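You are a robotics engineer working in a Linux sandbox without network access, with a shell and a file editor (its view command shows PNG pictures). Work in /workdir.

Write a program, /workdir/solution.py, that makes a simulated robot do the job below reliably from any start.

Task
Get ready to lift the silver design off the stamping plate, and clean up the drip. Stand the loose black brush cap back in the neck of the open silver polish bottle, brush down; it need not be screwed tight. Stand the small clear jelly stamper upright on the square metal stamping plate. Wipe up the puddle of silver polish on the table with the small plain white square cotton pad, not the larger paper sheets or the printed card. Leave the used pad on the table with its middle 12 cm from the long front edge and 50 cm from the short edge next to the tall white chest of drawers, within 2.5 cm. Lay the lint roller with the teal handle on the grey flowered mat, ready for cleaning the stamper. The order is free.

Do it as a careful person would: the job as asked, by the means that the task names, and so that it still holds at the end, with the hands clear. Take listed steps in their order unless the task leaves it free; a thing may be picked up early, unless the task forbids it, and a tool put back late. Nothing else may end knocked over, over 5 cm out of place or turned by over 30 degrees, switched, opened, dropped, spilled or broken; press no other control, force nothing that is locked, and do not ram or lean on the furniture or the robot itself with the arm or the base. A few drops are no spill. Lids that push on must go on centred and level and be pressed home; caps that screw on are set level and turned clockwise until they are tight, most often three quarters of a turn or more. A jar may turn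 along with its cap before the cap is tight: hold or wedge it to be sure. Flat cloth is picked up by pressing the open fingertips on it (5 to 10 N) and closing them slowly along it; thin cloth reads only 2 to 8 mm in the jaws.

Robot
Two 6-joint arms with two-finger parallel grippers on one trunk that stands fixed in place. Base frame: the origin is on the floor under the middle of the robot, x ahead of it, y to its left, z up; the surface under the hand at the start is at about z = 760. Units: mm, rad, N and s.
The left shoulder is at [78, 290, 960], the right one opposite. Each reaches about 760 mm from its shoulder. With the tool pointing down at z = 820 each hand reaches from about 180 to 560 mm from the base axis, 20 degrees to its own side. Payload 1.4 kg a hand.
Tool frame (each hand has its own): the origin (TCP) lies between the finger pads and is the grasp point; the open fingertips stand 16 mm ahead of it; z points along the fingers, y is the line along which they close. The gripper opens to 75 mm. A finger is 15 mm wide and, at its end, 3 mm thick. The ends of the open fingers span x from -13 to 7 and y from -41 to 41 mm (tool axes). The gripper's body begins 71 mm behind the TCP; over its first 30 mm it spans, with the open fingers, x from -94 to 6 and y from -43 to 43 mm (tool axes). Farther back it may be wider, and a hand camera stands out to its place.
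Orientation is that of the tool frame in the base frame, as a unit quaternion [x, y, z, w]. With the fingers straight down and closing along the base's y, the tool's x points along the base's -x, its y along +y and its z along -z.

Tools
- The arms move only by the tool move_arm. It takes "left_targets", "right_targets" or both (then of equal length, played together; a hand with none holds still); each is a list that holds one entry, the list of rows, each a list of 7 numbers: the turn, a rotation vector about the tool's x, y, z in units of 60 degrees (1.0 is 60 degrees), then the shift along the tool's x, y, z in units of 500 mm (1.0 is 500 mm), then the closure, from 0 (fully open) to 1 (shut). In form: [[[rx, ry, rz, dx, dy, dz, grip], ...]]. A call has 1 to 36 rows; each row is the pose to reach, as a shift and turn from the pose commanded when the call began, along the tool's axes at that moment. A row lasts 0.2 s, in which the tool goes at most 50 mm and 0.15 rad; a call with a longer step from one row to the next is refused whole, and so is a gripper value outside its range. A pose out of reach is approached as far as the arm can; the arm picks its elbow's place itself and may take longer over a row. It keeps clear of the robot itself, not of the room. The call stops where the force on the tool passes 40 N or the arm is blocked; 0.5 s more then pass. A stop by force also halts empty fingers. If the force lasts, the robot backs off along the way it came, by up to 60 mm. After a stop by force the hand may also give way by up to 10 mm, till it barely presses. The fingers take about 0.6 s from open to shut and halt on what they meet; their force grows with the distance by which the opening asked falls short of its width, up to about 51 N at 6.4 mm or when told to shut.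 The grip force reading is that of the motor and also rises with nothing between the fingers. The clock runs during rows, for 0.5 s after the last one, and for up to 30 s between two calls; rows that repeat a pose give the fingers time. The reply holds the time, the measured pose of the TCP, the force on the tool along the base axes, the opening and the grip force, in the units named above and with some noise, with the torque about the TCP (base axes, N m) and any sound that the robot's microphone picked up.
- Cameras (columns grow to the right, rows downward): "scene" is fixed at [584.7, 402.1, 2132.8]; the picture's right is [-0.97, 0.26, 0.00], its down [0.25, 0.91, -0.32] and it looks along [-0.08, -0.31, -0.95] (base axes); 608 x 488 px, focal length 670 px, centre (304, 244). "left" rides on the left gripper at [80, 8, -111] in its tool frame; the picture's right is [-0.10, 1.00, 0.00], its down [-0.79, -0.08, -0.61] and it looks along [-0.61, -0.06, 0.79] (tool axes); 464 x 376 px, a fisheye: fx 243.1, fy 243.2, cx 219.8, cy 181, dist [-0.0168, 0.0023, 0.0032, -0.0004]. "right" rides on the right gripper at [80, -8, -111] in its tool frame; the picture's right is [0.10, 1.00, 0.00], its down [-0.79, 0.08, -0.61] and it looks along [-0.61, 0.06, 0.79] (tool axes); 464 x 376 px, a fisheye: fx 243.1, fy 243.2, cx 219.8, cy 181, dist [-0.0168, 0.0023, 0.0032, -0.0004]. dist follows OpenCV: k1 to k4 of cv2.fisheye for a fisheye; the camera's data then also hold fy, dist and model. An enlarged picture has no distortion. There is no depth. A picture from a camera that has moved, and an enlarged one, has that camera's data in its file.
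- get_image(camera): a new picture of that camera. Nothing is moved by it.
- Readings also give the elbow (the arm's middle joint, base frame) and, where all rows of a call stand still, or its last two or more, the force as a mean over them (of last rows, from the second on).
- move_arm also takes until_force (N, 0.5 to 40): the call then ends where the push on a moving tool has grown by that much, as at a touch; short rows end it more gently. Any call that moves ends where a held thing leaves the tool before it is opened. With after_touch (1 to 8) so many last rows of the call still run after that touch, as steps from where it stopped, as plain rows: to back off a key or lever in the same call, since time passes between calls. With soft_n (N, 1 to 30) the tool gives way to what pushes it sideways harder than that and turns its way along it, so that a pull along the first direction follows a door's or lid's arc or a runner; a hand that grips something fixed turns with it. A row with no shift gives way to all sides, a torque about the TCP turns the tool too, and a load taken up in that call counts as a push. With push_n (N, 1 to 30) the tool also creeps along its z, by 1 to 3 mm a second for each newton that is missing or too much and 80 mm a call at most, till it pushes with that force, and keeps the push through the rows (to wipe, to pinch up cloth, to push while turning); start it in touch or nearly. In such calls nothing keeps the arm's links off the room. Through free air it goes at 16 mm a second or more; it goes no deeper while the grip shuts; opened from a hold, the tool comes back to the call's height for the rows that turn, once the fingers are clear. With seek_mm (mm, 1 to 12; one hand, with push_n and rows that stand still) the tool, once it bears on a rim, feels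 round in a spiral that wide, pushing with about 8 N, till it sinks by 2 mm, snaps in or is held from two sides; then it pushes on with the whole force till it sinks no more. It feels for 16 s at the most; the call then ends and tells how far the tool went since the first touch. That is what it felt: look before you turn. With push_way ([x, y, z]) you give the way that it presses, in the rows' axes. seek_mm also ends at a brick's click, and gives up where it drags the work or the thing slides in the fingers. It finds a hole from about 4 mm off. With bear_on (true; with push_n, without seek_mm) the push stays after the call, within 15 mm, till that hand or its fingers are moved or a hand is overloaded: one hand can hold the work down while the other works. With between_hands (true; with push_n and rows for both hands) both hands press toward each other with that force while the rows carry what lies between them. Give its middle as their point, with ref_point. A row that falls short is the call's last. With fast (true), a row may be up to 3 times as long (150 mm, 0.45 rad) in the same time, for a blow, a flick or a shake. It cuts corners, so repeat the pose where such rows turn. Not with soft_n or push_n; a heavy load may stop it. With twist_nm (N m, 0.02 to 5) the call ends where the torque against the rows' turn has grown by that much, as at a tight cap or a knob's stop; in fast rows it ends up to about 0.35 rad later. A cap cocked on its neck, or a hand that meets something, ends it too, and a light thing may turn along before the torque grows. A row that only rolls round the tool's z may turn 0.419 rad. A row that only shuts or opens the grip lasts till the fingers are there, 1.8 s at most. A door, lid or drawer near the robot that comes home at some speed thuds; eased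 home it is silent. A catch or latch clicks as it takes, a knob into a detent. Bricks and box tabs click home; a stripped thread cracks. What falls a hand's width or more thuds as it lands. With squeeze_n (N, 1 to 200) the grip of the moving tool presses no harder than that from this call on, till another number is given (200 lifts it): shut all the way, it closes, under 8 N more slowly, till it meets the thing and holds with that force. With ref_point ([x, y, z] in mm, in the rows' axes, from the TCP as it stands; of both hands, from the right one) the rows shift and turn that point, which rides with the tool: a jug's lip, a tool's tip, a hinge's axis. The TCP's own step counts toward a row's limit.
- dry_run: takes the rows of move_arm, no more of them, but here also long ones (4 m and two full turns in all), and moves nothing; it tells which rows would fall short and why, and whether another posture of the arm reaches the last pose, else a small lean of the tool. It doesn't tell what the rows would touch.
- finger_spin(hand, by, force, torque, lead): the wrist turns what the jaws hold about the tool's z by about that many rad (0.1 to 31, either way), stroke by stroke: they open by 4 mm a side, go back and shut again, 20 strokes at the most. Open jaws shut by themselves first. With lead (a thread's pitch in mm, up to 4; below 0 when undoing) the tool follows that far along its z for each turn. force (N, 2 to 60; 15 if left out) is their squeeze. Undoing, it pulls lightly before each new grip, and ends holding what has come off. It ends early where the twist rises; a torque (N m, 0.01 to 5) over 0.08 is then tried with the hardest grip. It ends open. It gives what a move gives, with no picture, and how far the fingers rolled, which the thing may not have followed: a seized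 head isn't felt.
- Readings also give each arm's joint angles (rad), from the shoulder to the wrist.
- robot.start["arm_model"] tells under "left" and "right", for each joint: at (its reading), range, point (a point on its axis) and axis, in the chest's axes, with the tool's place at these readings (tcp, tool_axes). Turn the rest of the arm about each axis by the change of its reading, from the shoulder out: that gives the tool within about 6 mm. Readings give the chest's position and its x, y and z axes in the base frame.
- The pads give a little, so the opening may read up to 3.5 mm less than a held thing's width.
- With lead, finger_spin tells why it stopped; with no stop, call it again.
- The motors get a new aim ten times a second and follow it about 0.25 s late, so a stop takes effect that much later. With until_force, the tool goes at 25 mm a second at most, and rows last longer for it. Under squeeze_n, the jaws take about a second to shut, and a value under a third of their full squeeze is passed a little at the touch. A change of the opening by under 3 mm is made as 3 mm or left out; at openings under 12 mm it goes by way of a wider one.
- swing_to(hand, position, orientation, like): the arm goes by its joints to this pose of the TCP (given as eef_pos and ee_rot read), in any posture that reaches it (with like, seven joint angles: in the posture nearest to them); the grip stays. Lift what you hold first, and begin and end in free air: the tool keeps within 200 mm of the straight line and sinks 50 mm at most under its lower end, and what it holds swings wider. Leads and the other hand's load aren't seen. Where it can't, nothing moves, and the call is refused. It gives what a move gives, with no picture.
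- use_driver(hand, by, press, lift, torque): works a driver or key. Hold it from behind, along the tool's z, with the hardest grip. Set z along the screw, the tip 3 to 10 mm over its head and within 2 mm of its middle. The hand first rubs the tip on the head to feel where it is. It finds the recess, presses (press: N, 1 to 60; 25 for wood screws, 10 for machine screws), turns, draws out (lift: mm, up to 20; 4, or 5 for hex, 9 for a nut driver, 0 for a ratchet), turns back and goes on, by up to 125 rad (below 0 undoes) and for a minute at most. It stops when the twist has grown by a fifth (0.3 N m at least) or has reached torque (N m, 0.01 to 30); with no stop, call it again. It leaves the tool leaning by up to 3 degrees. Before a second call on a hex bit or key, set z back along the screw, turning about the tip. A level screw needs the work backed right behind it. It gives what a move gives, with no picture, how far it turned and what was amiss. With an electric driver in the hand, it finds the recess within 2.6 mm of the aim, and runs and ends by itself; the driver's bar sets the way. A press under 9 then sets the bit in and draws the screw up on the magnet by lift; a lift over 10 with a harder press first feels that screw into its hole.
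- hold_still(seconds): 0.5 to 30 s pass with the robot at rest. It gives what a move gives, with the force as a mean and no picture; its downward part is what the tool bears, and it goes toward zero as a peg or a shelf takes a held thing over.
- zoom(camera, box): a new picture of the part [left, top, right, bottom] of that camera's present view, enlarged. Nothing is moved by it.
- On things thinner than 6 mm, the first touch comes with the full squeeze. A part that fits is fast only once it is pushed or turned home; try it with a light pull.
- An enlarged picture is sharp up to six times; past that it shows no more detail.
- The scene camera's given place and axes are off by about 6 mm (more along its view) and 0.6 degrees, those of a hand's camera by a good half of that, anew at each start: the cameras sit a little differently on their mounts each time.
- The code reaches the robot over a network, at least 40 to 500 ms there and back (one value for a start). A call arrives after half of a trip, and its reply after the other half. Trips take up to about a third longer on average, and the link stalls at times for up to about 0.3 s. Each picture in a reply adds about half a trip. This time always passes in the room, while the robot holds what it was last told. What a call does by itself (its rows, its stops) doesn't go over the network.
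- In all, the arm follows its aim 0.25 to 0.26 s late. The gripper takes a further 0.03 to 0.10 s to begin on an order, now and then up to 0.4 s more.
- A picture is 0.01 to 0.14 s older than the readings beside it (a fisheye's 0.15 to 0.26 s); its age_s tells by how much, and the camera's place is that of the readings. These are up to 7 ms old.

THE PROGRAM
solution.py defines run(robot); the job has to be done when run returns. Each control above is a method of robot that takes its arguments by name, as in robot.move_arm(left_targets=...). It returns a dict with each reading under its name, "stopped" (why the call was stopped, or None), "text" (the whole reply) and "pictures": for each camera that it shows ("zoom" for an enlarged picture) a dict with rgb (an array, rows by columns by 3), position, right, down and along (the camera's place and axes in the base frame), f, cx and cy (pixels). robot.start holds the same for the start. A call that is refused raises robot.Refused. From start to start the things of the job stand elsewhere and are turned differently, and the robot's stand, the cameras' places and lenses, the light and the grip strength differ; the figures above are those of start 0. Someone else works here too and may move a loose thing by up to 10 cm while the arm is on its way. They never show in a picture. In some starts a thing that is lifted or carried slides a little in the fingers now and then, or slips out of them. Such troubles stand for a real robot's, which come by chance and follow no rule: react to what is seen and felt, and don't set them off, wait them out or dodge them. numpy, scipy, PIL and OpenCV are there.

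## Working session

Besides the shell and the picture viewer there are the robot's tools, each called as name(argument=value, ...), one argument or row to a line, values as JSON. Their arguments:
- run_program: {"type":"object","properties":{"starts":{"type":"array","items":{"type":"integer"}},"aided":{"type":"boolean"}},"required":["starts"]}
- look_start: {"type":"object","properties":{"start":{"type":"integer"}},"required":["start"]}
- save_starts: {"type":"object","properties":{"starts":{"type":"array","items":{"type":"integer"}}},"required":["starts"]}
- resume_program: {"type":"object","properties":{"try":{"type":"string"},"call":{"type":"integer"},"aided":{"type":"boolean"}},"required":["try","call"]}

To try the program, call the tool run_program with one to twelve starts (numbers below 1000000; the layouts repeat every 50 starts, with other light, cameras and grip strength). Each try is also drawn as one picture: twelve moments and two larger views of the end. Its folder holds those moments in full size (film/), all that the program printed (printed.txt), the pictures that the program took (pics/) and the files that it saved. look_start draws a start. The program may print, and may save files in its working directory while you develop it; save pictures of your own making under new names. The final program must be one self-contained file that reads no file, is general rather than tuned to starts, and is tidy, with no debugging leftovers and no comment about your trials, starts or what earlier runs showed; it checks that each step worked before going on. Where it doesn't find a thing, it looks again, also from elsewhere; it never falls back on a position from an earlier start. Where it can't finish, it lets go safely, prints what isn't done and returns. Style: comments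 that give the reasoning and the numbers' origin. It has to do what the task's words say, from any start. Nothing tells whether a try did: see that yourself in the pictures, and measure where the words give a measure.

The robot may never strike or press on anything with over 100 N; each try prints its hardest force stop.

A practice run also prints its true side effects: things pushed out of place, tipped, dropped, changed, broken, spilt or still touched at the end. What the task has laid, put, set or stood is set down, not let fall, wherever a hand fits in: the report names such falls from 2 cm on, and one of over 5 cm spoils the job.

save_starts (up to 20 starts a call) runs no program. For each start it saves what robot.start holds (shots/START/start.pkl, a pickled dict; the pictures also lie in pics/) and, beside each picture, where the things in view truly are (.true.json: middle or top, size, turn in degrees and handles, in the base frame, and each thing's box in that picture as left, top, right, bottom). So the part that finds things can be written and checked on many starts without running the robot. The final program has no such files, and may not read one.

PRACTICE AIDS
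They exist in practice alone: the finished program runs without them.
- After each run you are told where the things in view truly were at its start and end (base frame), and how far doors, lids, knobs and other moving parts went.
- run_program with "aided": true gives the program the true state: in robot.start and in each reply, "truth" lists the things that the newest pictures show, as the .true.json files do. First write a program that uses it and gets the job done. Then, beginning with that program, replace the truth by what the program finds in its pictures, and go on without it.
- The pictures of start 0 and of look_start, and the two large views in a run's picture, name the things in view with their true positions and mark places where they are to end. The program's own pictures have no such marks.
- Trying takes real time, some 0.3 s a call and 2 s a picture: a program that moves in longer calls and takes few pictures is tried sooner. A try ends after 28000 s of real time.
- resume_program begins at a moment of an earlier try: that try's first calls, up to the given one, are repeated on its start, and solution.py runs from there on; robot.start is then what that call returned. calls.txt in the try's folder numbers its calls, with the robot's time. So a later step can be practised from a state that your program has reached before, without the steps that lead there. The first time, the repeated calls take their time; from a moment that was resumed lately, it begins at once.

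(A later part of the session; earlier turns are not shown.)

View /workdir/runs/049_start3/film.png

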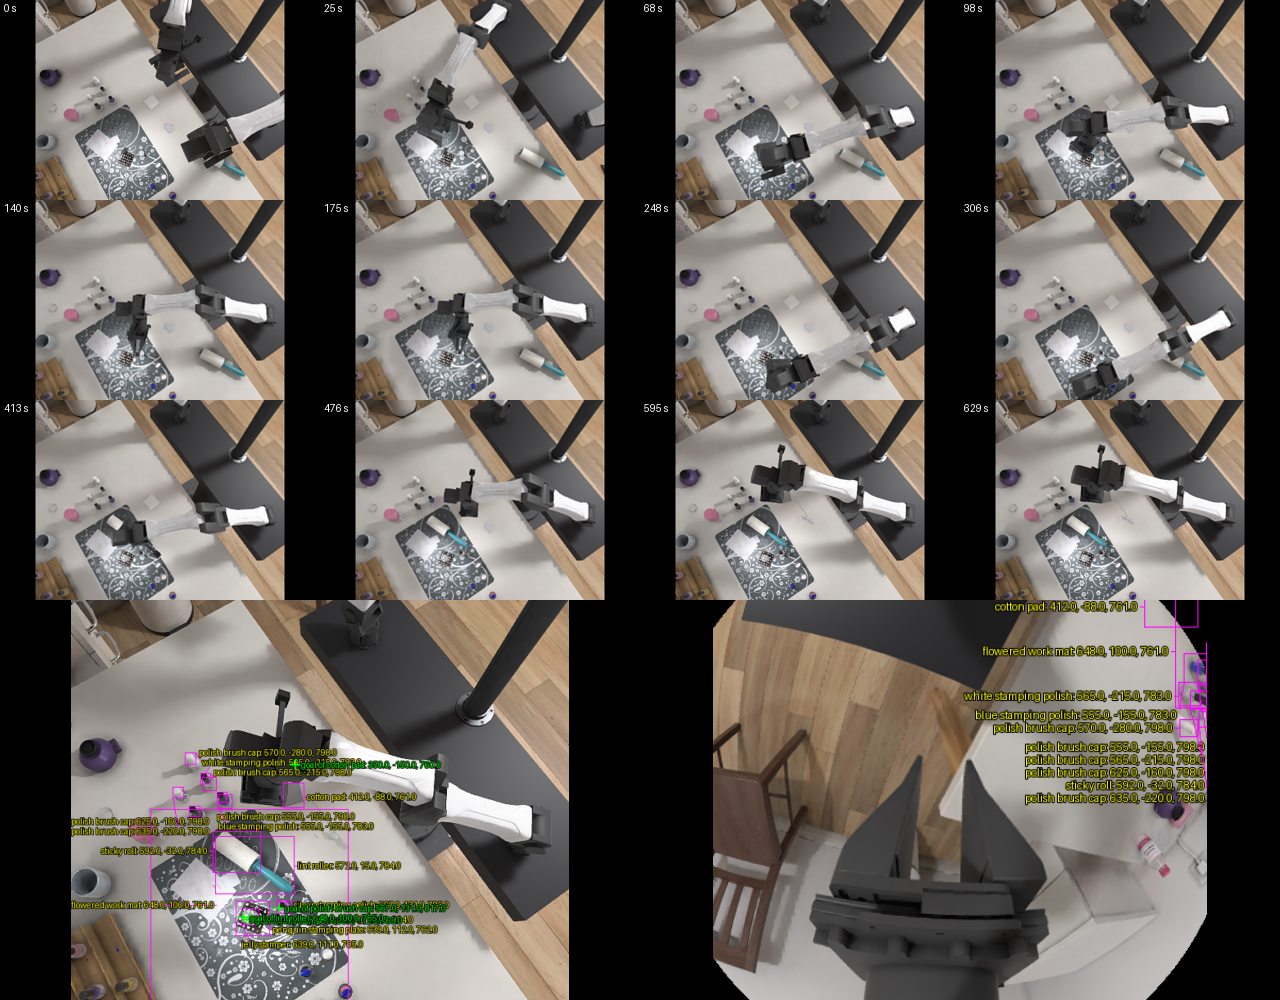

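```bash
cd /workdir; python - <<'E'
import dev,numpy as np
np.set_printoptions(precision=2,suppress=True,linewidth=200)
M=dev.load();C=dev.calls('049_start3');R=dev.Replay('049_start3');arm=M.Arm(R,'left')
arm.reply=C[396][2];arm.anchor();aim=arm.aim
for n in (397,398):
    rows=np.array(C[n][1]['left_targets'][0]);p0,R0=aim
    for r in rows:
        aim=p0+R0@r[3:6]*500,R0@M.spin(r[:3]*np.pi/3);q,sp=arm.inverse(*aim);print(n,aim[0],q,round(sp,1))
    print(C[n][2]['text'].replace('\n',' | ')[:700])
print(C[399][2]['text'].replace('\n',' | ')[300:900])
E
```

```text
397 [411.74 -98.46 867.9 ] [0.74 1.   0.82 1.22 1.49 1.79] 21.7
397 [411.73 -98.33 873.76] [0.74 1.   0.8  1.24 1.49 1.79] 20.0
397 [411.74 -98.16 879.6 ] [0.74 1.   0.77 1.26 1.49 1.79] 18.3
397 [410.78 -97.04 885.27] [0.74 0.99 0.77 1.28 1.49 1.79] 17.8
397 [409.79 -95.88 890.91] [0.74 0.98 0.76 1.29 1.49 1.79] 17.4
397 [408.79 -94.7  896.55] [0.74 0.97 0.75 1.31 1.49 1.79] 16.9
397 [407.8  -93.52 902.19] [0.74 0.96 0.74 1.33 1.49 1.79] 16.3
397 [406.81 -92.33 907.82] [0.74 0.96 0.73 1.34 1.49 1.79] 15.6
397 [405.83 -91.13 913.44] [0.74 0.95 0.72 1.36 1.49 1.79] 14.9
397 [404.84 -89.92 919.05] [0.74 0.95 0.71 1.38 1.49 1.79] 14.1
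time: 545.2 | left_eef_pos: [405.9, -92.3, 914.7] | left_ee_rot: [-0.496, 0.866, -0.061, -0.023] | left_contact_force: [6.2, -5.4, -0.4] | left_torque: [-0.01, 0.01, -0.06] | left_width: 31.9 | left_grip_force: 0.0 | left_joint angles: [0.74, 0.965, 0.0, 0.693, 1.381, 1.491, 1.785] | left_elbow: [234.8, 139.9, 1110.0] | right_eef_pos: [128.4, -490.0, 1005.3] | right_ee_rot: [0.574, 0.819, 0.0, 0.001] | right_contact_force: [0.5, -0.5, -0.1] | right_torque: [-0.04, 0.03, 0.0] | right_width: 75.0 | right_grip_force: 0.0 | right_joint angles: [-1.225, -0.098, 0.0, 1.817, 1.421, 1.571, 0.0] | right_elbow: [57.9, -294.8, 1223.0] | left joints allow a turn about the tool's z of: [0.175, -0.175] | 
398 [413.29 -96.09 945.83] [0.74 0.96 0.58 1.43 1.5  1.78] 7.6
398 [ 419.41 -100.11  972.61] [0.74 0.97 0.46 1.48 1.5  1.78] 3.1
398 [ 423.21 -102.    999.07] [0.74 0.99 0.34 1.53 1.5  1.78] 0.6
398 [ 421.54 -105.8   994.78] [0.75 1.   0.32 1.54 1.52 1.8 ] 0.4
398 [ 426.64 -100.82 1003.53] [0.72 0.98 0.35 1.51 1.48 1.76] 0.7
398 [ 421.89 -103.98  996.34] [0.74 1.   0.33 1.54 1.51 1.79] 0.5
398 [ 424.93 -101.43 1001.29] [0.73 0.98 0.34 1.52 1.49 1.77] 0.7
398 [ 422.35 -102.28  997.97] [0.74 0.99 0.33 1.54 1.51 1.79] 0.6
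398 [ 423.21 -102.    999.07] [0.74 0.99 0.34 1.53 1.5  1.78] 0.6
time: 547.6 | left_eef_pos: [455.7, -132.0, 1026.8] | left_ee_rot: [-0.476, 0.842, -0.251, 0.045] | left_contact_force: [-15.8, 14.2, -11.9] | left_torque: [-1.04, -1.2, 0.03] | left_width: 31.9 | left_grip_force: 0.1 | left_joint angles: [0.737, 0.948, 0.0, 0.393, 1.29, 1.501, 1.784] | left_elbow: [234.0, 143.2, 1114.1] | right_eef_pos: [128.4, -490.0, 1005.3] | right_ee_rot: [0.574, 0.819, 0.0, 0.001] | right_contact_force: [0.0, 0.6, -0.3] | right_torque: [0.01, 0.02, -0.03] | right_width: 75.0 | right_grip_force: 0.1 | right_joint angles: [-1.225, -0.098, 0.0, 1.817, 1.421, 1.571, 0.0] | right_elbow: [57.9, -294.8, 1223.0] | left joints allow a turn about the tool's z of: [0.0, -0.175] |
9, 141.0, 1104.9] | left hand out of reach, approached as far as the arm can: row 2 (row 2: joint 4 at its end (1 is at the shoulder); short by 9.0 mm and 0.017 rad) | right_eef_pos: [128.3, -490.0, 1005.3] | right_ee_rot: [0.574, 0.819, 0.0, 0.001] | right_contact_force: [0.7, 1.4, -1.3] | right_torque: [-0.02, -0.01, -0.03] | right_width: 75.0 | right_grip_force: 0.2 | right_joint angles: [-1.225, -0.098, 0.0, 1.817, 1.421, 1.571, 0.0] | right_elbow: [57.9, -294.8, 1223.0] | left joints allow a turn about the tool's z of: [0.0, -0.175] | chest position: [-0.1, 0.1, 960.0] | chest axes: [[1.0
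```

```bash
cd /workdir; for s in 10 3; do grep -B6 "stamper is not where" runs/049_start$s/log.txt | sed 's/SURVEY.*| stamper/stamper/' | cut -c1-130;  grep -A8 "stamper is not where" runs/049_start$s/log.txt | sed 's/SURVEY.*| stamper/stamper/' | cut -c1-130 | tail -8; done; sed -n '/HOVER 61/,/LEAN/p' runs/049_start7/log.txt | grep -v "grip slip" | cut -c1-150|tail -12
```

```text
[167]    fit the open bottle moved [0.3 0.3] [] score 0.68 reach 4 camz 968
[167]  LEAN [-0.1  0. ] q 0.78 true [  0.   0. 804.] tilt 0 bottle [542.0, -41.0, 785.0]
[190] stamper [50.  84.2] | lint roller [-360.5  157.3  -62.9] | cotton pad [-247.3 -151.7    8.6] stands 3 puddles [1126] scores 
[190] ERRAND the stamper left cost 0.5 lean at place 35 grip [  0.   0. 801.] goal [  -8.3   12.1 -760. ] -8
[194]    fit the stamper moved [-1.1  0.9] [] score 0.08 reach 3 camz 915
[194]    fit the stamper moved [4.7 0.9] [] score 0.11 reach 12 camz 915
[197] Could not stand the stamper on the plate this time: the stamper is not where it was
[216] stamper [ 94.8 124.7] | lint roller [-360.5  157.3  -62.9] | cotton pad [-247.3 -151.7    8.6] stands 3 puddles [1127] score
[216] ERRAND the stamper left cost 0.8 lean at place 50 grip [  0.   0. 801.] goal [  -8.2   12.1 -760. ] 0
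[220]    fit the stamper moved [-0.1 -0.1] [] score 0.56 reach 3 camz 884
[220]    fit the stamper moved [ 0.4 -0.2] [] score 0.46 reach 12 camz 884
[223]   approach z 836 [-2.2  1.8 -1.1] 0.6deg
[224]    fit the stamper moved [0.1 0. ] [] score 0.43 reach 3 camz 846
[227]   approach z 817 [0.4 1.2 0.2] 0.5deg
[236]   settle x3 z 808 [-0.2 -0.  -0.4]
[189] stamper [-27.8 101.8] | lint roller [-355.6  262.9  -61.5] | cotton pad [-248.5 -149.7    8. ] stands 3 puddles [1155] score
[189] ERRAND the stamper left cost 0.4 lean at place 35 grip [  0.   0. 801.] goal [  -8.4   11.7 -760. ] 7
[193]    fit the stamper moved [-0.1  0.3] [] score 0.29 reach 3 camz 914
[193]    fit the stamper moved [13.1 -8.8] [] score 0.16 reach 12 camz 914
[196]   approach z 836 [-1.5 -1.5  4. ] 0.4deg
[197]    fit the stamper moved [3.3 2.2] [] score 0.08 reach 3 camz 882
[200] Could not stand the stamper on the plate this time: the stamper is not where it was
[216] stamper [ 38.5 107.4] | lint roller [-355.5  262.9  -61.4] | cotton pad [-248.5 -149.7    8. ] stands 3 puddles [1159] score
[216] ERRAND the stamper left cost 0.6 lean at place 40 grip [  0.   0. 801.] goal [  -8.4   11.7 -760. ] -8
[220]    fit the stamper moved [-0.2  0.5] [] score 0.45 reach 3 camz 907
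[220]    fit the stamper moved [-0.2  0.4] [] score 0.45 reach 12 camz 907
[223]   approach z 836 [-2.   0.8 -1.3] 0.2deg
[224]    fit the stamper moved [ 0.  -0.1] [] score 0.51 reach 3 camz 866
[227]   approach z 817 [-0.3  0.6  1.2] 0.1deg
[233]   settle x2 z 808 [ 0.6  0.4 -0.2]
[121]   steer s 32 h 8 miss [-1.2 -1.9 -2.9] tilt 6.0 | mid [ -1.1  -1.8 815.1] true [  0.   0. 814.] tilt 5 bottle [578.0, -129.0, 785.0]
[122]    fit the open bottle moved [-1.8 -1. ] [] score 0.22 reach 3 camz 984
[125]   steer s 32 h 5 miss [-0.7 -1.5 -0.3] tilt 6.0 | mid [ -0.6  -1.3 814.7] true [  0.   0. 814.] tilt 5 bottle [578.0, -129.0, 785.0]
[126]    fit the open bottle moved [-1.7 -1. ] [] score 0.29 reach 3 camz 984
[129]   steer s 32 h 5 miss [ 1.4  0.2 -0.1] tilt 5.4 | mid [  1.5   0.3 814.6] true [  2.   2. 814.] tilt 5 bottle [578.0, -129.0, 785.0]
[130]    fit the open bottle moved [-1.5 -0.5] [] score 0.30 reach 3 camz 984
[133]   steer s 32 h 4 miss [ 0.4  0.2 -1.7] tilt 5.7 | mid [  0.4   0.3 812.7] true [  1.   2. 812.] tilt 5 bottle [578.0, -129.0, 785.0]
[134]    fit the open bottle moved [ 3.8 -3.2] [] score 0.22 reach 3 camz 982
[134]  HOVER 32 after 9 at [0.4 0.1 2.5] true [  1.   2. 812.] tilt 5 bottle [578.0, -129.0, 785.0]
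[135]   jaws 50.0 49.9
[136]    fit the open bottle moved [1.4 2.5] [] score 0.25 reach 4 camz 982
[136]  LEAN [ 0.2 13.3] q 0.74 true [  1.   3. 809.] tilt 22 bottle [578.0, -129.0, 785.0]
```

```bash
cd /workdir; for s in 0 2 3 7 8 10 13 19; do echo -n "$s: "; sed -n '/HOVER 61/,/LEAN/p' runs/049_start$s/log.txt | grep "open bottle" | sed 's/.*moved \(.*\) \[\] score \(....\).*/\2\1/' | tr -s ' ' | tr '\n' ' '; echo; done; cat > t84.py <<'E'
import dev,numpy as np,cv2,sys
from PIL import Image
M=dev.load();ims=[]
for a in sys.argv[1:]:
    run,ns=a.split(':');V={v.extra['n']:v for v in dev.views(run,M) if v.tag=='fit' and 'bottle' in v.extra['name']}
    for n in map(int,ns.split(',')):
        v=V[n];x=v.extra['x'];uv=v.pixels(np.concatenate(M.NECK.lines(x,v.C)));c=(uv.min(0)+uv.max(0))/2;h=np.ptp(uv,axis=0).max()*.7;k=175/h
        A=np.array([[k,0,175-k*c[0]],[0,k,175-k*c[1]]]);im=cv2.warpAffine((255*(v.rgb/255.)**.7).astype(np.uint8),A,(350,350),flags=cv2.INTER_CUBIC);o=im.copy()
        for l in M.UNDER_CAP.lines(x,v.C): cv2.polylines(o,[np.int32((v.pixels(l)@A[:,:2].T+A[:,2])*8)],False,(255,0,0),1,cv2.LINE_AA,3)
        cv2.putText(im,f'{run[9:]}:{n}',(2,12),0,.45,(255,255,0));ims.append(np.vstack([im,o]))
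Image.fromarray(np.hstack(ims)).save('v/b.png')
E
python t84.py 049_start7:106,122,130,136
```

```text
0: 0.40[-0.1 0.5] 0.39[ 0. -0.1] 0.36[-0.3 0.9] 0.34[-0.1 0.2] 0.36[0. 0.1] 0.53[ 0. -0.4] 
2: 0.65[ 0. -0.1] 0.68[0. 0.] 0.68[0. 0.] 0.44[0. 0.] 0.42[0. 0.] 0.60[-0.2 1.1] 
3: 0.42[-0.4 0.7] 0.45[ 0.1 -0.2] 0.43[-1. 1.] 0.30[-0.3 0.3] 0.28[-0.3 0.3] 0.25[-0.4 0.5] 0.23[-0.5 0.6] 0.28[-0.5 0.8] 0.52[-0.6 -0.8] 
7: 0.36[-0.6 -0.4] 0.38[ 0. -0.1] 0.28[0.1 0.2] 0.22[-1.8 -1. ] 0.29[-1.7 -1. ] 0.30[-1.5 -0.5] 0.22[ 3.8 -3.2] 0.25[1.4 2.5] 
8: 0.46[0.4 0. ] 0.37[0.2 0.1] 0.27[-3.1 0.8] 0.46[-0.3 -0.2] 0.51[-0.2 -0.4] 
10: 0.37[-0.1 -0.2] 0.23[-2. -2.6] 0.29[0. 0.1] 0.16[ 2. -4.7] 0.37[-0.7 -0.1] 0.38[ 0. -0.1] 0.40[0. 0.] 0.32[0. 0.] 0.68[0.3 0.3] 
13: 0.49[-0.5 -0.3] 0.50[0. 0.] 0.48[0. 0.] 0.34[-0.4 -0.2] 0.36[0.5 0.5] 0.57[0.8 0.7] 
19: 0.48[-0.1 -0.1] 0.45[-0.5 -0.5] 0.45[-0.1 -0.1] 0.38[-0.2 -0.3] 0.36[0.3 0.3] 0.37[-0.1 -0.1] 0.33[0. 0.] 0.56[ 0.3 -0.9] Traceback (most recent call last):
  File "/workdir/t84.py", line 7, in <module>
    v=V[n];x=v.extra['x'];uv=v.pixels(np.concatenate(M.NECK.lines(x,v.C)));c=(uv.min(0)+uv.max(0))/2;h=np.ptp(uv,axis=0).max()*.7;k=175/h
      ~^^^
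KeyError: 106
```

View /workdir/v/b.png

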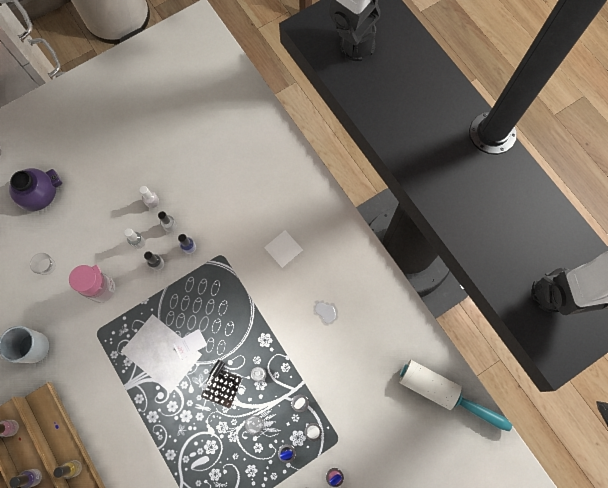

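```bash
cd /workdir; sed -i 's/v=V\[n\];/v=V[max(k for k in V if k<=n)];/' t84.py; python t84.py 049_start7:114,122,130,136
```

```text
(no output)
```

View /workdir/v/b.png

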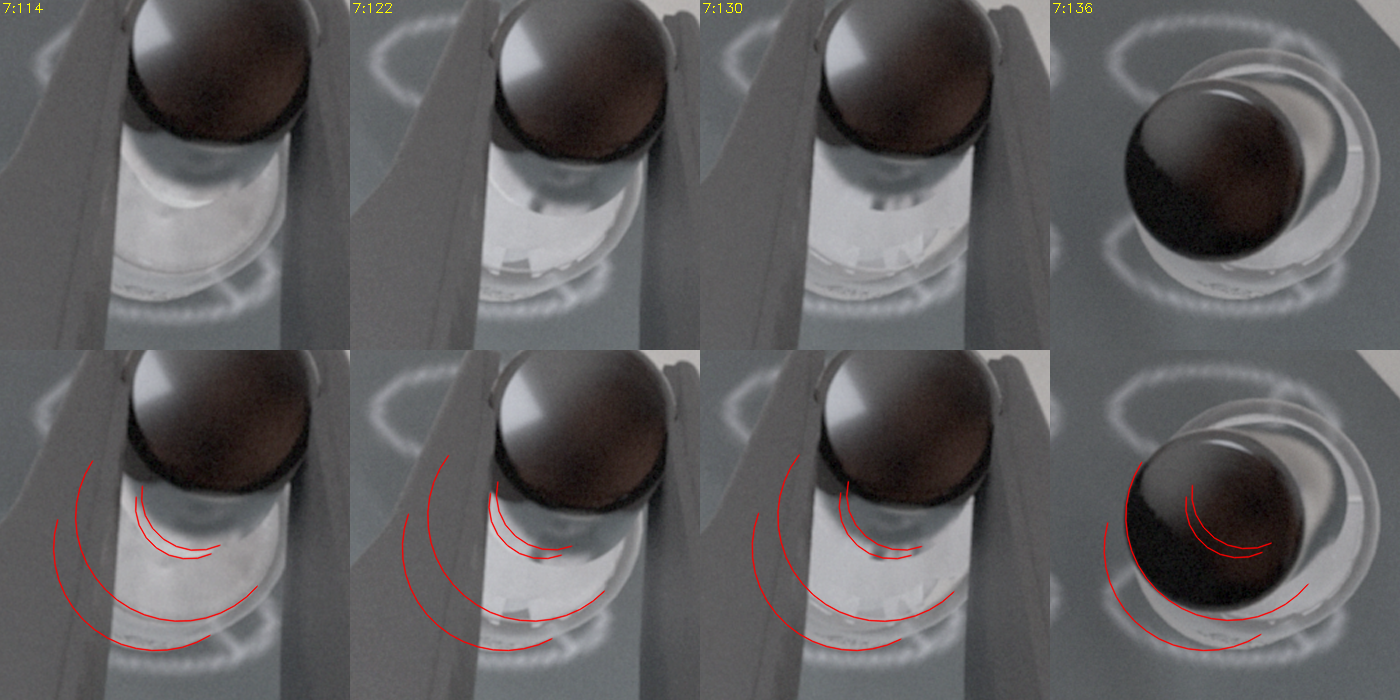

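```bash
cd /workdir; cat > t85.py <<'E'
import dev,numpy as np,cv2,sys,pickle,glob,os
M=dev.load();np.set_printoptions(precision=1,suppress=True,linewidth=250)
def data():
    D=[]
    for f in sorted(glob.glob('runs/049*/views.pkl')):
        run=f.split('/')[1];V=dev.views(run,M);C=dev.calls(run);F=[v for v in V if v.tag=='fit' and v.extra['name']=='the open bottle']
        G={v.extra['n']:v for v in V if v.tag=='grip'};first=F[0];t0=None
        for v in F:
            T=[t for t in C[v.extra['n']][2]['truth'] if t['name']=='silver stamping polish' and 'centre' in t]
            if not T: continue
            t=np.array(T[0]['centre'][:2])
            if t0 is None: t0=t;x0=v.extra['x'];continue
            v.run=run;v.true=x0+t-t0;v.held=v.extra['n'] in G;D.append(v)
    return D
class G2(M.Glass):
    def lines(s,x,eye): return M.Glass.lines(s,x,eye+s.shift)
if __name__=='__main__':
  D=data()
  FOOT=lambda a,n=17:(13.5,761.7,-a,a,n)
  var={'old':(0,M.UNDER_CAP.arcs),'shift':(300,M.UNDER_CAP.arcs),
   'short':(300,[(5.9,805.7,-1.1,1.1,9),(5.9,798.2,-1.1,1.1,9),(12.1,789.5,-1.,1.,21),FOOT(1.)]),
   'noneck':(300,[(12.1,789.5,-1.,1.,21),FOOT(1.)]),
   'more':(300,[(5.9,798.2,-1.1,1.1,9),(12.1,789.5,-1.,1.,17),(13.6,791.5,-.9,.9,13),FOOT(1.)]),
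   'shoulder':(300,[(5.9,805.7,-1.1,1.1,9),(5.9,798.2,-1.1,1.1,9),(12.1,789.5,-1.,1.,17),(13.6,791.5,-.9,.9,13),FOOT(1.)])}
  for name,(sh,arcs) in var.items():
    S=G2(.3,arcs);E=[];Q=[]
    for v in D:
        if not v.held: continue
        S.shift=sh*M.unit(np.cross(v.R[:,0],M.UP))*np.sign(np.cross(v.R[:,0],M.UP)@v.R[:,1])
        x,s=S.fit(v,v.extra['x0'],3);E.append(np.linalg.norm(x-v.true));Q.append(s)
    E,Q=np.array(E),np.array(Q);ok=E<1.6
    print(name,len(E),'good',ok.sum(),'rms',np.sqrt((E[ok]**2).mean()).round(2),'good scores',np.percentile(Q[ok],[0,10,50]).round(2).tolist(),'bad',[(round(e,1),round(q,2)) for e,q in zip(E[~ok].tolist(),Q[~ok].tolist())])
E
python t85.py
```

```text
old 49 good 45 rms 0.62 good scores [0.22, 0.28, 0.37] bad [(3.5, 0.23), (4.9, 0.16), (5.9, 0.22), (2.7, 0.27)]
shift 49 good 44 rms 0.61 good scores [0.26, 0.31, 0.44] bad [(2.1, 0.31), (3.1, 0.26), (2.0, 0.37), (2.4, 0.26), (2.7, 0.28)]
short 49 good 48 rms 0.59 good scores [0.32, 0.35, 0.46] bad [(1.9, 0.38)]
noneck 49 good 49 rms 0.64 good scores [0.33, 0.38, 0.44] bad []
more 49 good 47 rms 0.63 good scores [0.28, 0.33, 0.4] bad [(2.2, 0.28), (1.9, 0.25)]
shoulder 49 good 48 rms 0.63 good scores [0.26, 0.33, 0.4] bad [(4.2, 0.22)]
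```

```bash
cd /workdir; cat > t86.py <<'E'
from t85 import *
D=[v for v in data() if not v.held]
for name,arcs in {'old':M.UNDER_CAP.arcs,'full':[(12.1,789.5),(13.6,791.5,1.4,4.9,19),M.FOOT],'f2':[(12.1,789.5),M.FOOT],'f3':[(12.1,789.5,-2.2,2.2,27),M.FOOT]}.items():
    S=M.Glass(.3,arcs);print(name,[(round(float(np.linalg.norm(x-v.true)),1),round(float(s),2)) for v in D for x,s in [S.fit(v,v.extra['x0'],4)]])
E
python t86.py
```

```text
old [(0.5, 0.53), (1.0, 0.68), (0.5, 0.57), (0.9, 0.56), (1.0, 0.6), (0.9, 0.52), (4.1, 0.25), (0.6, 0.44), (0.5, 0.51)]
full [(0.4, 0.53), (0.9, 0.45), (0.5, 0.38), (0.9, 0.4), (1.0, 0.39), (0.9, 0.46), (4.5, 0.33), (0.5, 0.41), (0.5, 0.47)]
f2 [(0.4, 0.6), (1.0, 0.58), (0.5, 0.48), (1.0, 0.51), (1.0, 0.51), (0.9, 0.53), (4.6, 0.37), (0.6, 0.47), (0.5, 0.53)]
f3 [(0.4, 0.77), (1.0, 0.81), (0.5, 0.67), (1.0, 0.69), (1.0, 0.69), (0.9, 0.66), (4.5, 0.4), (3.2, 0.43), (0.5, 0.67)]
```

```bash
cd /workdir; cat > /tmp/e6.py <<'E'
import sys;sys.path.insert(0,'/workdir')
from ed import *
sub('e_things.py','''    def lines(self, x, eye):
        return [arc(lifted(x, z), UP, radius, eye, *span) for radius, z, *span in self.arcs]
''','''    def lines(self, x, eye):
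        return [arc(lifted(x, z), UP, radius, eye, *span) for radius, z, *span in self.arcs]


class UnderCap(Glass):
    """What the cap and the fingers leave in sight of it: arcs that face the picture's lower edge."""

    def __init__(self, view):
        super().__init__(0.29, [(5.9, 805.7, -1.1, 1.1, 9), (5.9, 798.2, -1.1, 1.1, 9), (12.1, 789.5, -1, 1, 21),
                                (13.5, 761.7, -1, 1, 17)])
        self.down = at_height(view.R[:, 1], 0)

    def lines(self, x, eye):
        return super().lines(x, eye + 300 * self.down)
''')
cut('e_things.py','FOOT = (13.5','BOTTLE = Upright','''# The rim, the thread, the lower end of the bore, the polish, the shoulder and the foot.
NECK = Glass(0.33, RIM + [(5.9, 805.7, -2.2, 2.2, 24), (4.0, 797.4, 1.9, 4.4, 14), (12.1, 789.5),
                          (13.6, 791.5, 1.4, 4.9, 19), (13.5, 761.7, -1.2, 1.2, 17)])
''')
sub('g_errand.py','''                self.follow_bottle(self.look_at_grip(self.bottle_outline()), UNDER_CAP, 3)
''','''                view = self.look_at_grip(self.bottle_outline())
                self.follow_bottle(view, UnderCap(view), 3)
''')
sub('g_errand.py','self.follow_bottle(view, UNDER_CAP, 4)','self.follow_bottle(view, UnderCap(view), 3)')
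sub('c_arm.py','''        """The elbow stays a little bent; shoulder and wrist make up for that, so that only reach is lost."""
''','''        """The elbow stays bent, 5 mm short of full reach, where the controller is still steady.

        Shoulder and wrist make up for that, so that only reach is lost.
        """
''')
sub('c_arm.py','FOREARM_BEND + 0.08 - stations','FOREARM_BEND + 0.28 - stations')
sub('c_arm.py','''        self.swing([self.aside(300, 400, 0.5), self.aside(130, 490, 1.22)])''','''        thrice(lambda: self.swing([self.aside(300, 400, 0.5), self.aside(130, 490, 1.22)]))''')
sub('d_plan.py','(spare > 2) & (room > 0.02)','(spare > 5) & (room > 0.02)')
E
python /tmp/e6.py; cat > t86.py <<'E'
from t85 import *
D=[v for v in data() if not v.held]
print([(round(float(np.linalg.norm(x-v.true)),1),round(float(s),2)) for v in D for x,s in [M.UnderCap(v).fit(v,v.extra['x0'],3)]])
E
python t86.py; grep -B22 "does not follow" runs/049_start19/log.txt | grep -v "reach 3 " | cut -c1-130;  python t74.py 049_start19 365 405 | cut -c1-150
```

```text
[(0.5, 0.57), (0.9, 0.7), (0.5, 0.62), (0.9, 0.56), (1.0, 0.62), (1.2, 0.54), (4.8, 0.51), (3.9, 0.22), (0.5, 0.5)]
[357]   slid, pad off [12.4 21.9] hand off pad [-0.5 -2.4  4.6] F [3.0, 4.1, 6.3]
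[361]    fit the cotton pad moved [ 1.9 -0.2] [-1.3] score 0.66 reach 10 camz 887
[365]    fit the cotton pad moved [ 0.6 -0.6] [-0.7] score 0.63 reach 10 camz 885
[369]    fit the cotton pad moved [-0.2 -0.6] [-0.7] score 0.63 reach 10 camz 884
[373]    fit the cotton pad moved [ 0.  -0.8] [0.] score 0.65 reach 10 camz 882
[377]    fit the cotton pad moved [ 0.  -2.2] [-2.] score 0.65 reach 10 camz 882
[381]    fit the cotton pad moved [-0.5 -1.4] [-2.] score 0.56 reach 10 camz 885
[385]    fit the cotton pad moved [-1.4 -0.5] [-1.3] score 0.53 reach 10 camz 887
[389]    fit the cotton pad moved [-1.1 -0.5] [-0.3] score 0.56 reach 10 camz 891
[391]   jaws 32 32.2
[395]    fit the cotton pad moved [-0.2  3.2] [0.2] score 0.45 reach 5 camz 891
[395]    fit the cotton pad moved [1.7 1.9] [0.] score 0.68 reach 10 camz 903
[395]   clings False lift [ 0.3  0.2 11.7]
[400] Could not wipe up the puddle this time: the pad does not follow the fingers
366 2 cmd [-4.4  6.9 -0.6] pos [ 297.5 -257.4  781.1] F [4.5, -1.3, 6.6] [0.0, 0.2, 2.52, 0.26, 1.51, 0.81] {'push_n': 1} 
370 2 cmd [ 0.1  6.8 -0.1] pos [ 296.5 -255.4  780.9] F [4.0, -2.1, 9.0] [0.03, 0.19, 2.52, 0.27, 1.54, 0.83] {'push_n': 1} 
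374 2 cmd [ 0.4  6.8 -0.1] pos [ 291.1 -250.9  780.7] F [4.4, -3.0, 6.6] [0.06, 0.19, 2.52, 0.29, 1.57, 0.86] {'push_n': 1} 
378 2 cmd [6.2 5.6 0.4] pos [ 283.7 -245.3  780. ] F [-1.3, -3.4, 6.5] [0.09, 0.2, 2.5, 0.34, 1.57, 0.88] {'push_n': 1} 
382 4 cmd [15.1  2.8  0.3] pos [ 284.1 -243.6  779.1] F [-1.9, -1.4, 3.1] [0.1, 0.25, 2.45, 0.4, 1.57, 0.89] {'push_n': 1} 
386 4 cmd [16.2  1.7 -0.4] pos [ 286.2 -243.1  778.9] F [-4.7, -2.7, 4.8] [0.1, 0.3, 2.39, 0.46, 1.57, 0.89] {'push_n': 1} 
390 1 cmd [-6.3 -4.5  0.2] pos [ 285.9 -244.   779. ] F [-0.2, 0.4, 2.9] [0.1, 0.3, 2.39, 0.46, 1.58, 0.88] {} 
391 3 cmd [0. 0. 0.] pos [ 284.9 -244.4  779.3] F [-1.1, -0.3, 4.7] [0.1, 0.3, 2.39, 0.47, 1.58, 0.88] {} 
392 5 cmd [ 0.7  0.1 17.9] pos [ 284.3 -244.5  791.1] F [-1.0, 0.0, -2.4] [0.1, 0.26, 2.37, 0.53, 1.58, 0.88] {} 
396 7 cmd [-4.4 -1.1 37.8] pos [ 280.  -245.5  829.2] F [0.0, 0.1, -2.9] [0.1, 0.13, 2.33, 0.69, 1.58, 0.88] {} 
397 7 cmd [-0.  0.  0.] pos [ 282.2 -244.7  831.2] F [1.8, 0.2, -0.1] [0.1, 0.13, 2.33, 0.7, 1.57, 0.88] {} 
398 10 cmd [-8.9 -2.4 57.9] pos [ 271.7 -246.5  886.5] F [-0.6, 0.9, -2.6] [0.1, -0.02, 2.23, 0.95, 1.57, 0.88] {} 
399 8 cmd [-18.2  -4.5  72.1] pos [ 254.7 -251.7  961.4] F [1.7, 0.3, 1.0] [0.08, -0.17, 2.06, 1.26, 1.57, 0.86] {} 
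400 17 cmd [-124.7 -238.3   44.1] pos [ 130.  -490.3 1006. ] F [-0.9, -0.6, 1.4] [-1.22, -0.1, 1.81, 1.42, 1.57, 0.0] {} 
```

```bash
cd /workdir; cat > /tmp/e7.py <<'E'
import sys;sys.path.insert(0,'/workdir')
from ed import *
sub('g_errand.py','''        top = arc(at_height(self.bottle, SEATED_Z), UP, 22, self.arm.camera().C)
        view = self.arm.enlarged(np.concatenate([top, self.bottle_outline()]))
        self.follow_bottle(view, UnderCap(view), 3)
''','''        top = arc(at_height(self.bottle, SEATED_Z), UP, 22, self.arm.camera().C)
        view = self.arm.enlarged(np.concatenate([top, self.bottle_outline()]))
''')
sub('g_errand.py','''at_height(-unit(lean), SEATED_Z - 8) - R @ [-2, 0, 8]  # the pads' middle, 1 mm past the axis''','''at_height(-2 * unit(lean), SEATED_Z - 8) - R @ [-2, 0, 8]  # the pads' middle, 2 mm past the axis''')
sub('g_errand.py','''        if self.lean @ planned > STRAIGHT:
            self.base = frame(self.bottle)
''','''        if self.lean @ planned > STRAIGHT:
''')
sub('h_job.py','''        """Round the puddle, then through it in one stroke that goes on toward the pad's place.

        What the pad cannot hold would be left as a bead where the stroke turns or ends; a long
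        stroke rubs it out. The lane leaves room for half the puddle and half the pad's diagonal.
        """''','''        """Round the puddle, then through it in one straight stroke that goes on to the pad's place.

        What the pad cannot hold would be left as a bead where the stroke turns or ends; a long
        stroke rubs it out. The lane leaves room for half the puddle and half the pad's diagonal.
        """''')
sub('h_job.py','''        axes = -turn(2, self.mat.yaw)[:2, :2].T  # away from the mat, and to the right
''','''        length = np.linalg.norm(goal[:2] - middle[:2])
        x, y = (goal[:2] - middle[:2]) / length if length > 150 else (0.0, -1.0)
        axes = np.array([[y, -x], [x, y]])  # away from the mat, and along the stroke
''')
sub('h_job.py','''        routes = [lead + [stop(0, 240, 30), goal]] + [lead + [stop(0, along, 20)] for along in (200, 150, 100)]
''','''        routes = [lead + [stop(0, max(length - 40, 150), 35), goal]]
        routes += [lead + [stop(0, along, 20)] for along in (200, 150, 100)]
''')
E
python /tmp/e7.py; python - <<'E'
s=open('/workdir/devrun.py').read()
s=s.replace("M.Job.TRIES=2\n","""import json;OPT=json.load(open('/workdir/opts.json'))
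M.Job.TRIES=OPT.get('tries',2)
for k in OPT.get('skip',[]): setattr(M.Job,k,lambda j:True)
if OPT.get('force'):
    hov=M.CapErrand.hover
    def forced(e,s,off=0.0):
        if s==M.CAP_LENGTH and 'forced' not in ST:
            ST['forced']=1;hov(e,s);off=OPT['force']*M.heading(float(e.bottle[0]*7.3))[:2];log('FORCED',off);e.steer(s,3,off);e.steer(s,3,off);return
        return hov(e,s,off)
    M.CapErrand.hover=forced
""")
open('/workdir/devrun.py','w').write(s)
E
echo '{"tries":4,"force":2.2,"skip":["stamper_stands","roller_lies","is_wiped","pad_lies"]}' > opts.json; python t62.py 2>&1 | tail -12 | cut -c1-200
```

```text
548 0 ['right cost 0.7 az -45 last [ -49. -250.]'] 0.8s
548 50 ['right cost 0.9 az -40 last [ -49. -250.]'] 0.8s
548 100 ['left cost 1.1 az 40 last [ -49. -250.]'] 0.8s
598 0 ['right cost 0.1 az -45 last [ -49. -250.]'] 0.8s
598 50 ['right cost 0.2 az -45 last [ -49. -250.]'] 0.8s
598 100 ['left cost 0.2 az 45 last [ -49. -250.]'] 0.8s
648 0 ['right cost 0.1 az -50 last [ -49. -250.]'] 0.8s
648 50 ['left cost 1.5 az 60 last [ -38. -196.]', 'right cost 0.0 az -55 last [ -49. -250.]'] 1.6s
648 100 ['left cost 1.4 az 55 last [ -49. -250.]'] 0.8s
```

```bash
cd /workdir; cat > /tmp/e8.py <<'E'
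import sys;sys.path.insert(0,'/workdir')
from ed import *
cut('h_job.py','''        length = np.linalg.norm(goal[:2] - middle[:2])''','''        try:
            self.slide_pad(slide)''','''        axes = -turn(2, self.mat.yaw)[:2, :2].T  # away from the mat, and to the right

        def stop(aside, along, within):
            return (*(middle[:2] + [aside, along] @ axes), within)

        pad, place = ((np.array(p[:2]) - middle[:2]) @ axes.T for p in (self.survey[PAD], goal))
        lane = [stop(68, along, 12) for along in (62, -62) if along < pad[1] + 30]
        slant = np.clip(place[0] / max(place[1], 1), -0.25, 0.25)
        strokes = [[stop(-62 * s, -62, 5), stop(far * s, far, 35), goal] for s, far in ((slant, 200), (0, 150))]
        strokes += [[stop(0, -62, 5), stop(0, far, 20)] for far in (200, 150, 100)]  # for the other arm to go on
        slide = PadSlide(self.arms, self.survey, [lane + stroke for stroke in strokes])
        to_come = len(slide.stops) - len(lane) - 1
''')
E
python /tmp/e8.py; python t62.py 2>&1 | tail -12 | cut -c1-200
```

```text
548 0 ['right cost 0.7 az -45 last [ -49. -250.]'] 0.8s
548 50 ['right cost 0.8 az -40 last [ -49. -250.]'] 0.8s
548 100 ['left cost 1.0 az 45 last [ -49. -250.]'] 0.8s
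598 0 ['right cost 0.1 az -45 last [ -49. -250.]'] 0.8s
598 50 ['right cost 0.2 az -45 last [ -49. -250.]'] 0.8s
598 100 ['left cost 0.2 az 45 last [ -49. -250.]'] 0.8s
648 0 ['right cost 0.1 az -50 last [ -49. -250.]'] 0.8s
648 50 ['right cost 1.7 az -60 last [ -49. -250.]'] 1.7s
648 100 ['left cost 1.3 az 55 last [ -49. -250.]'] 0.8s
```

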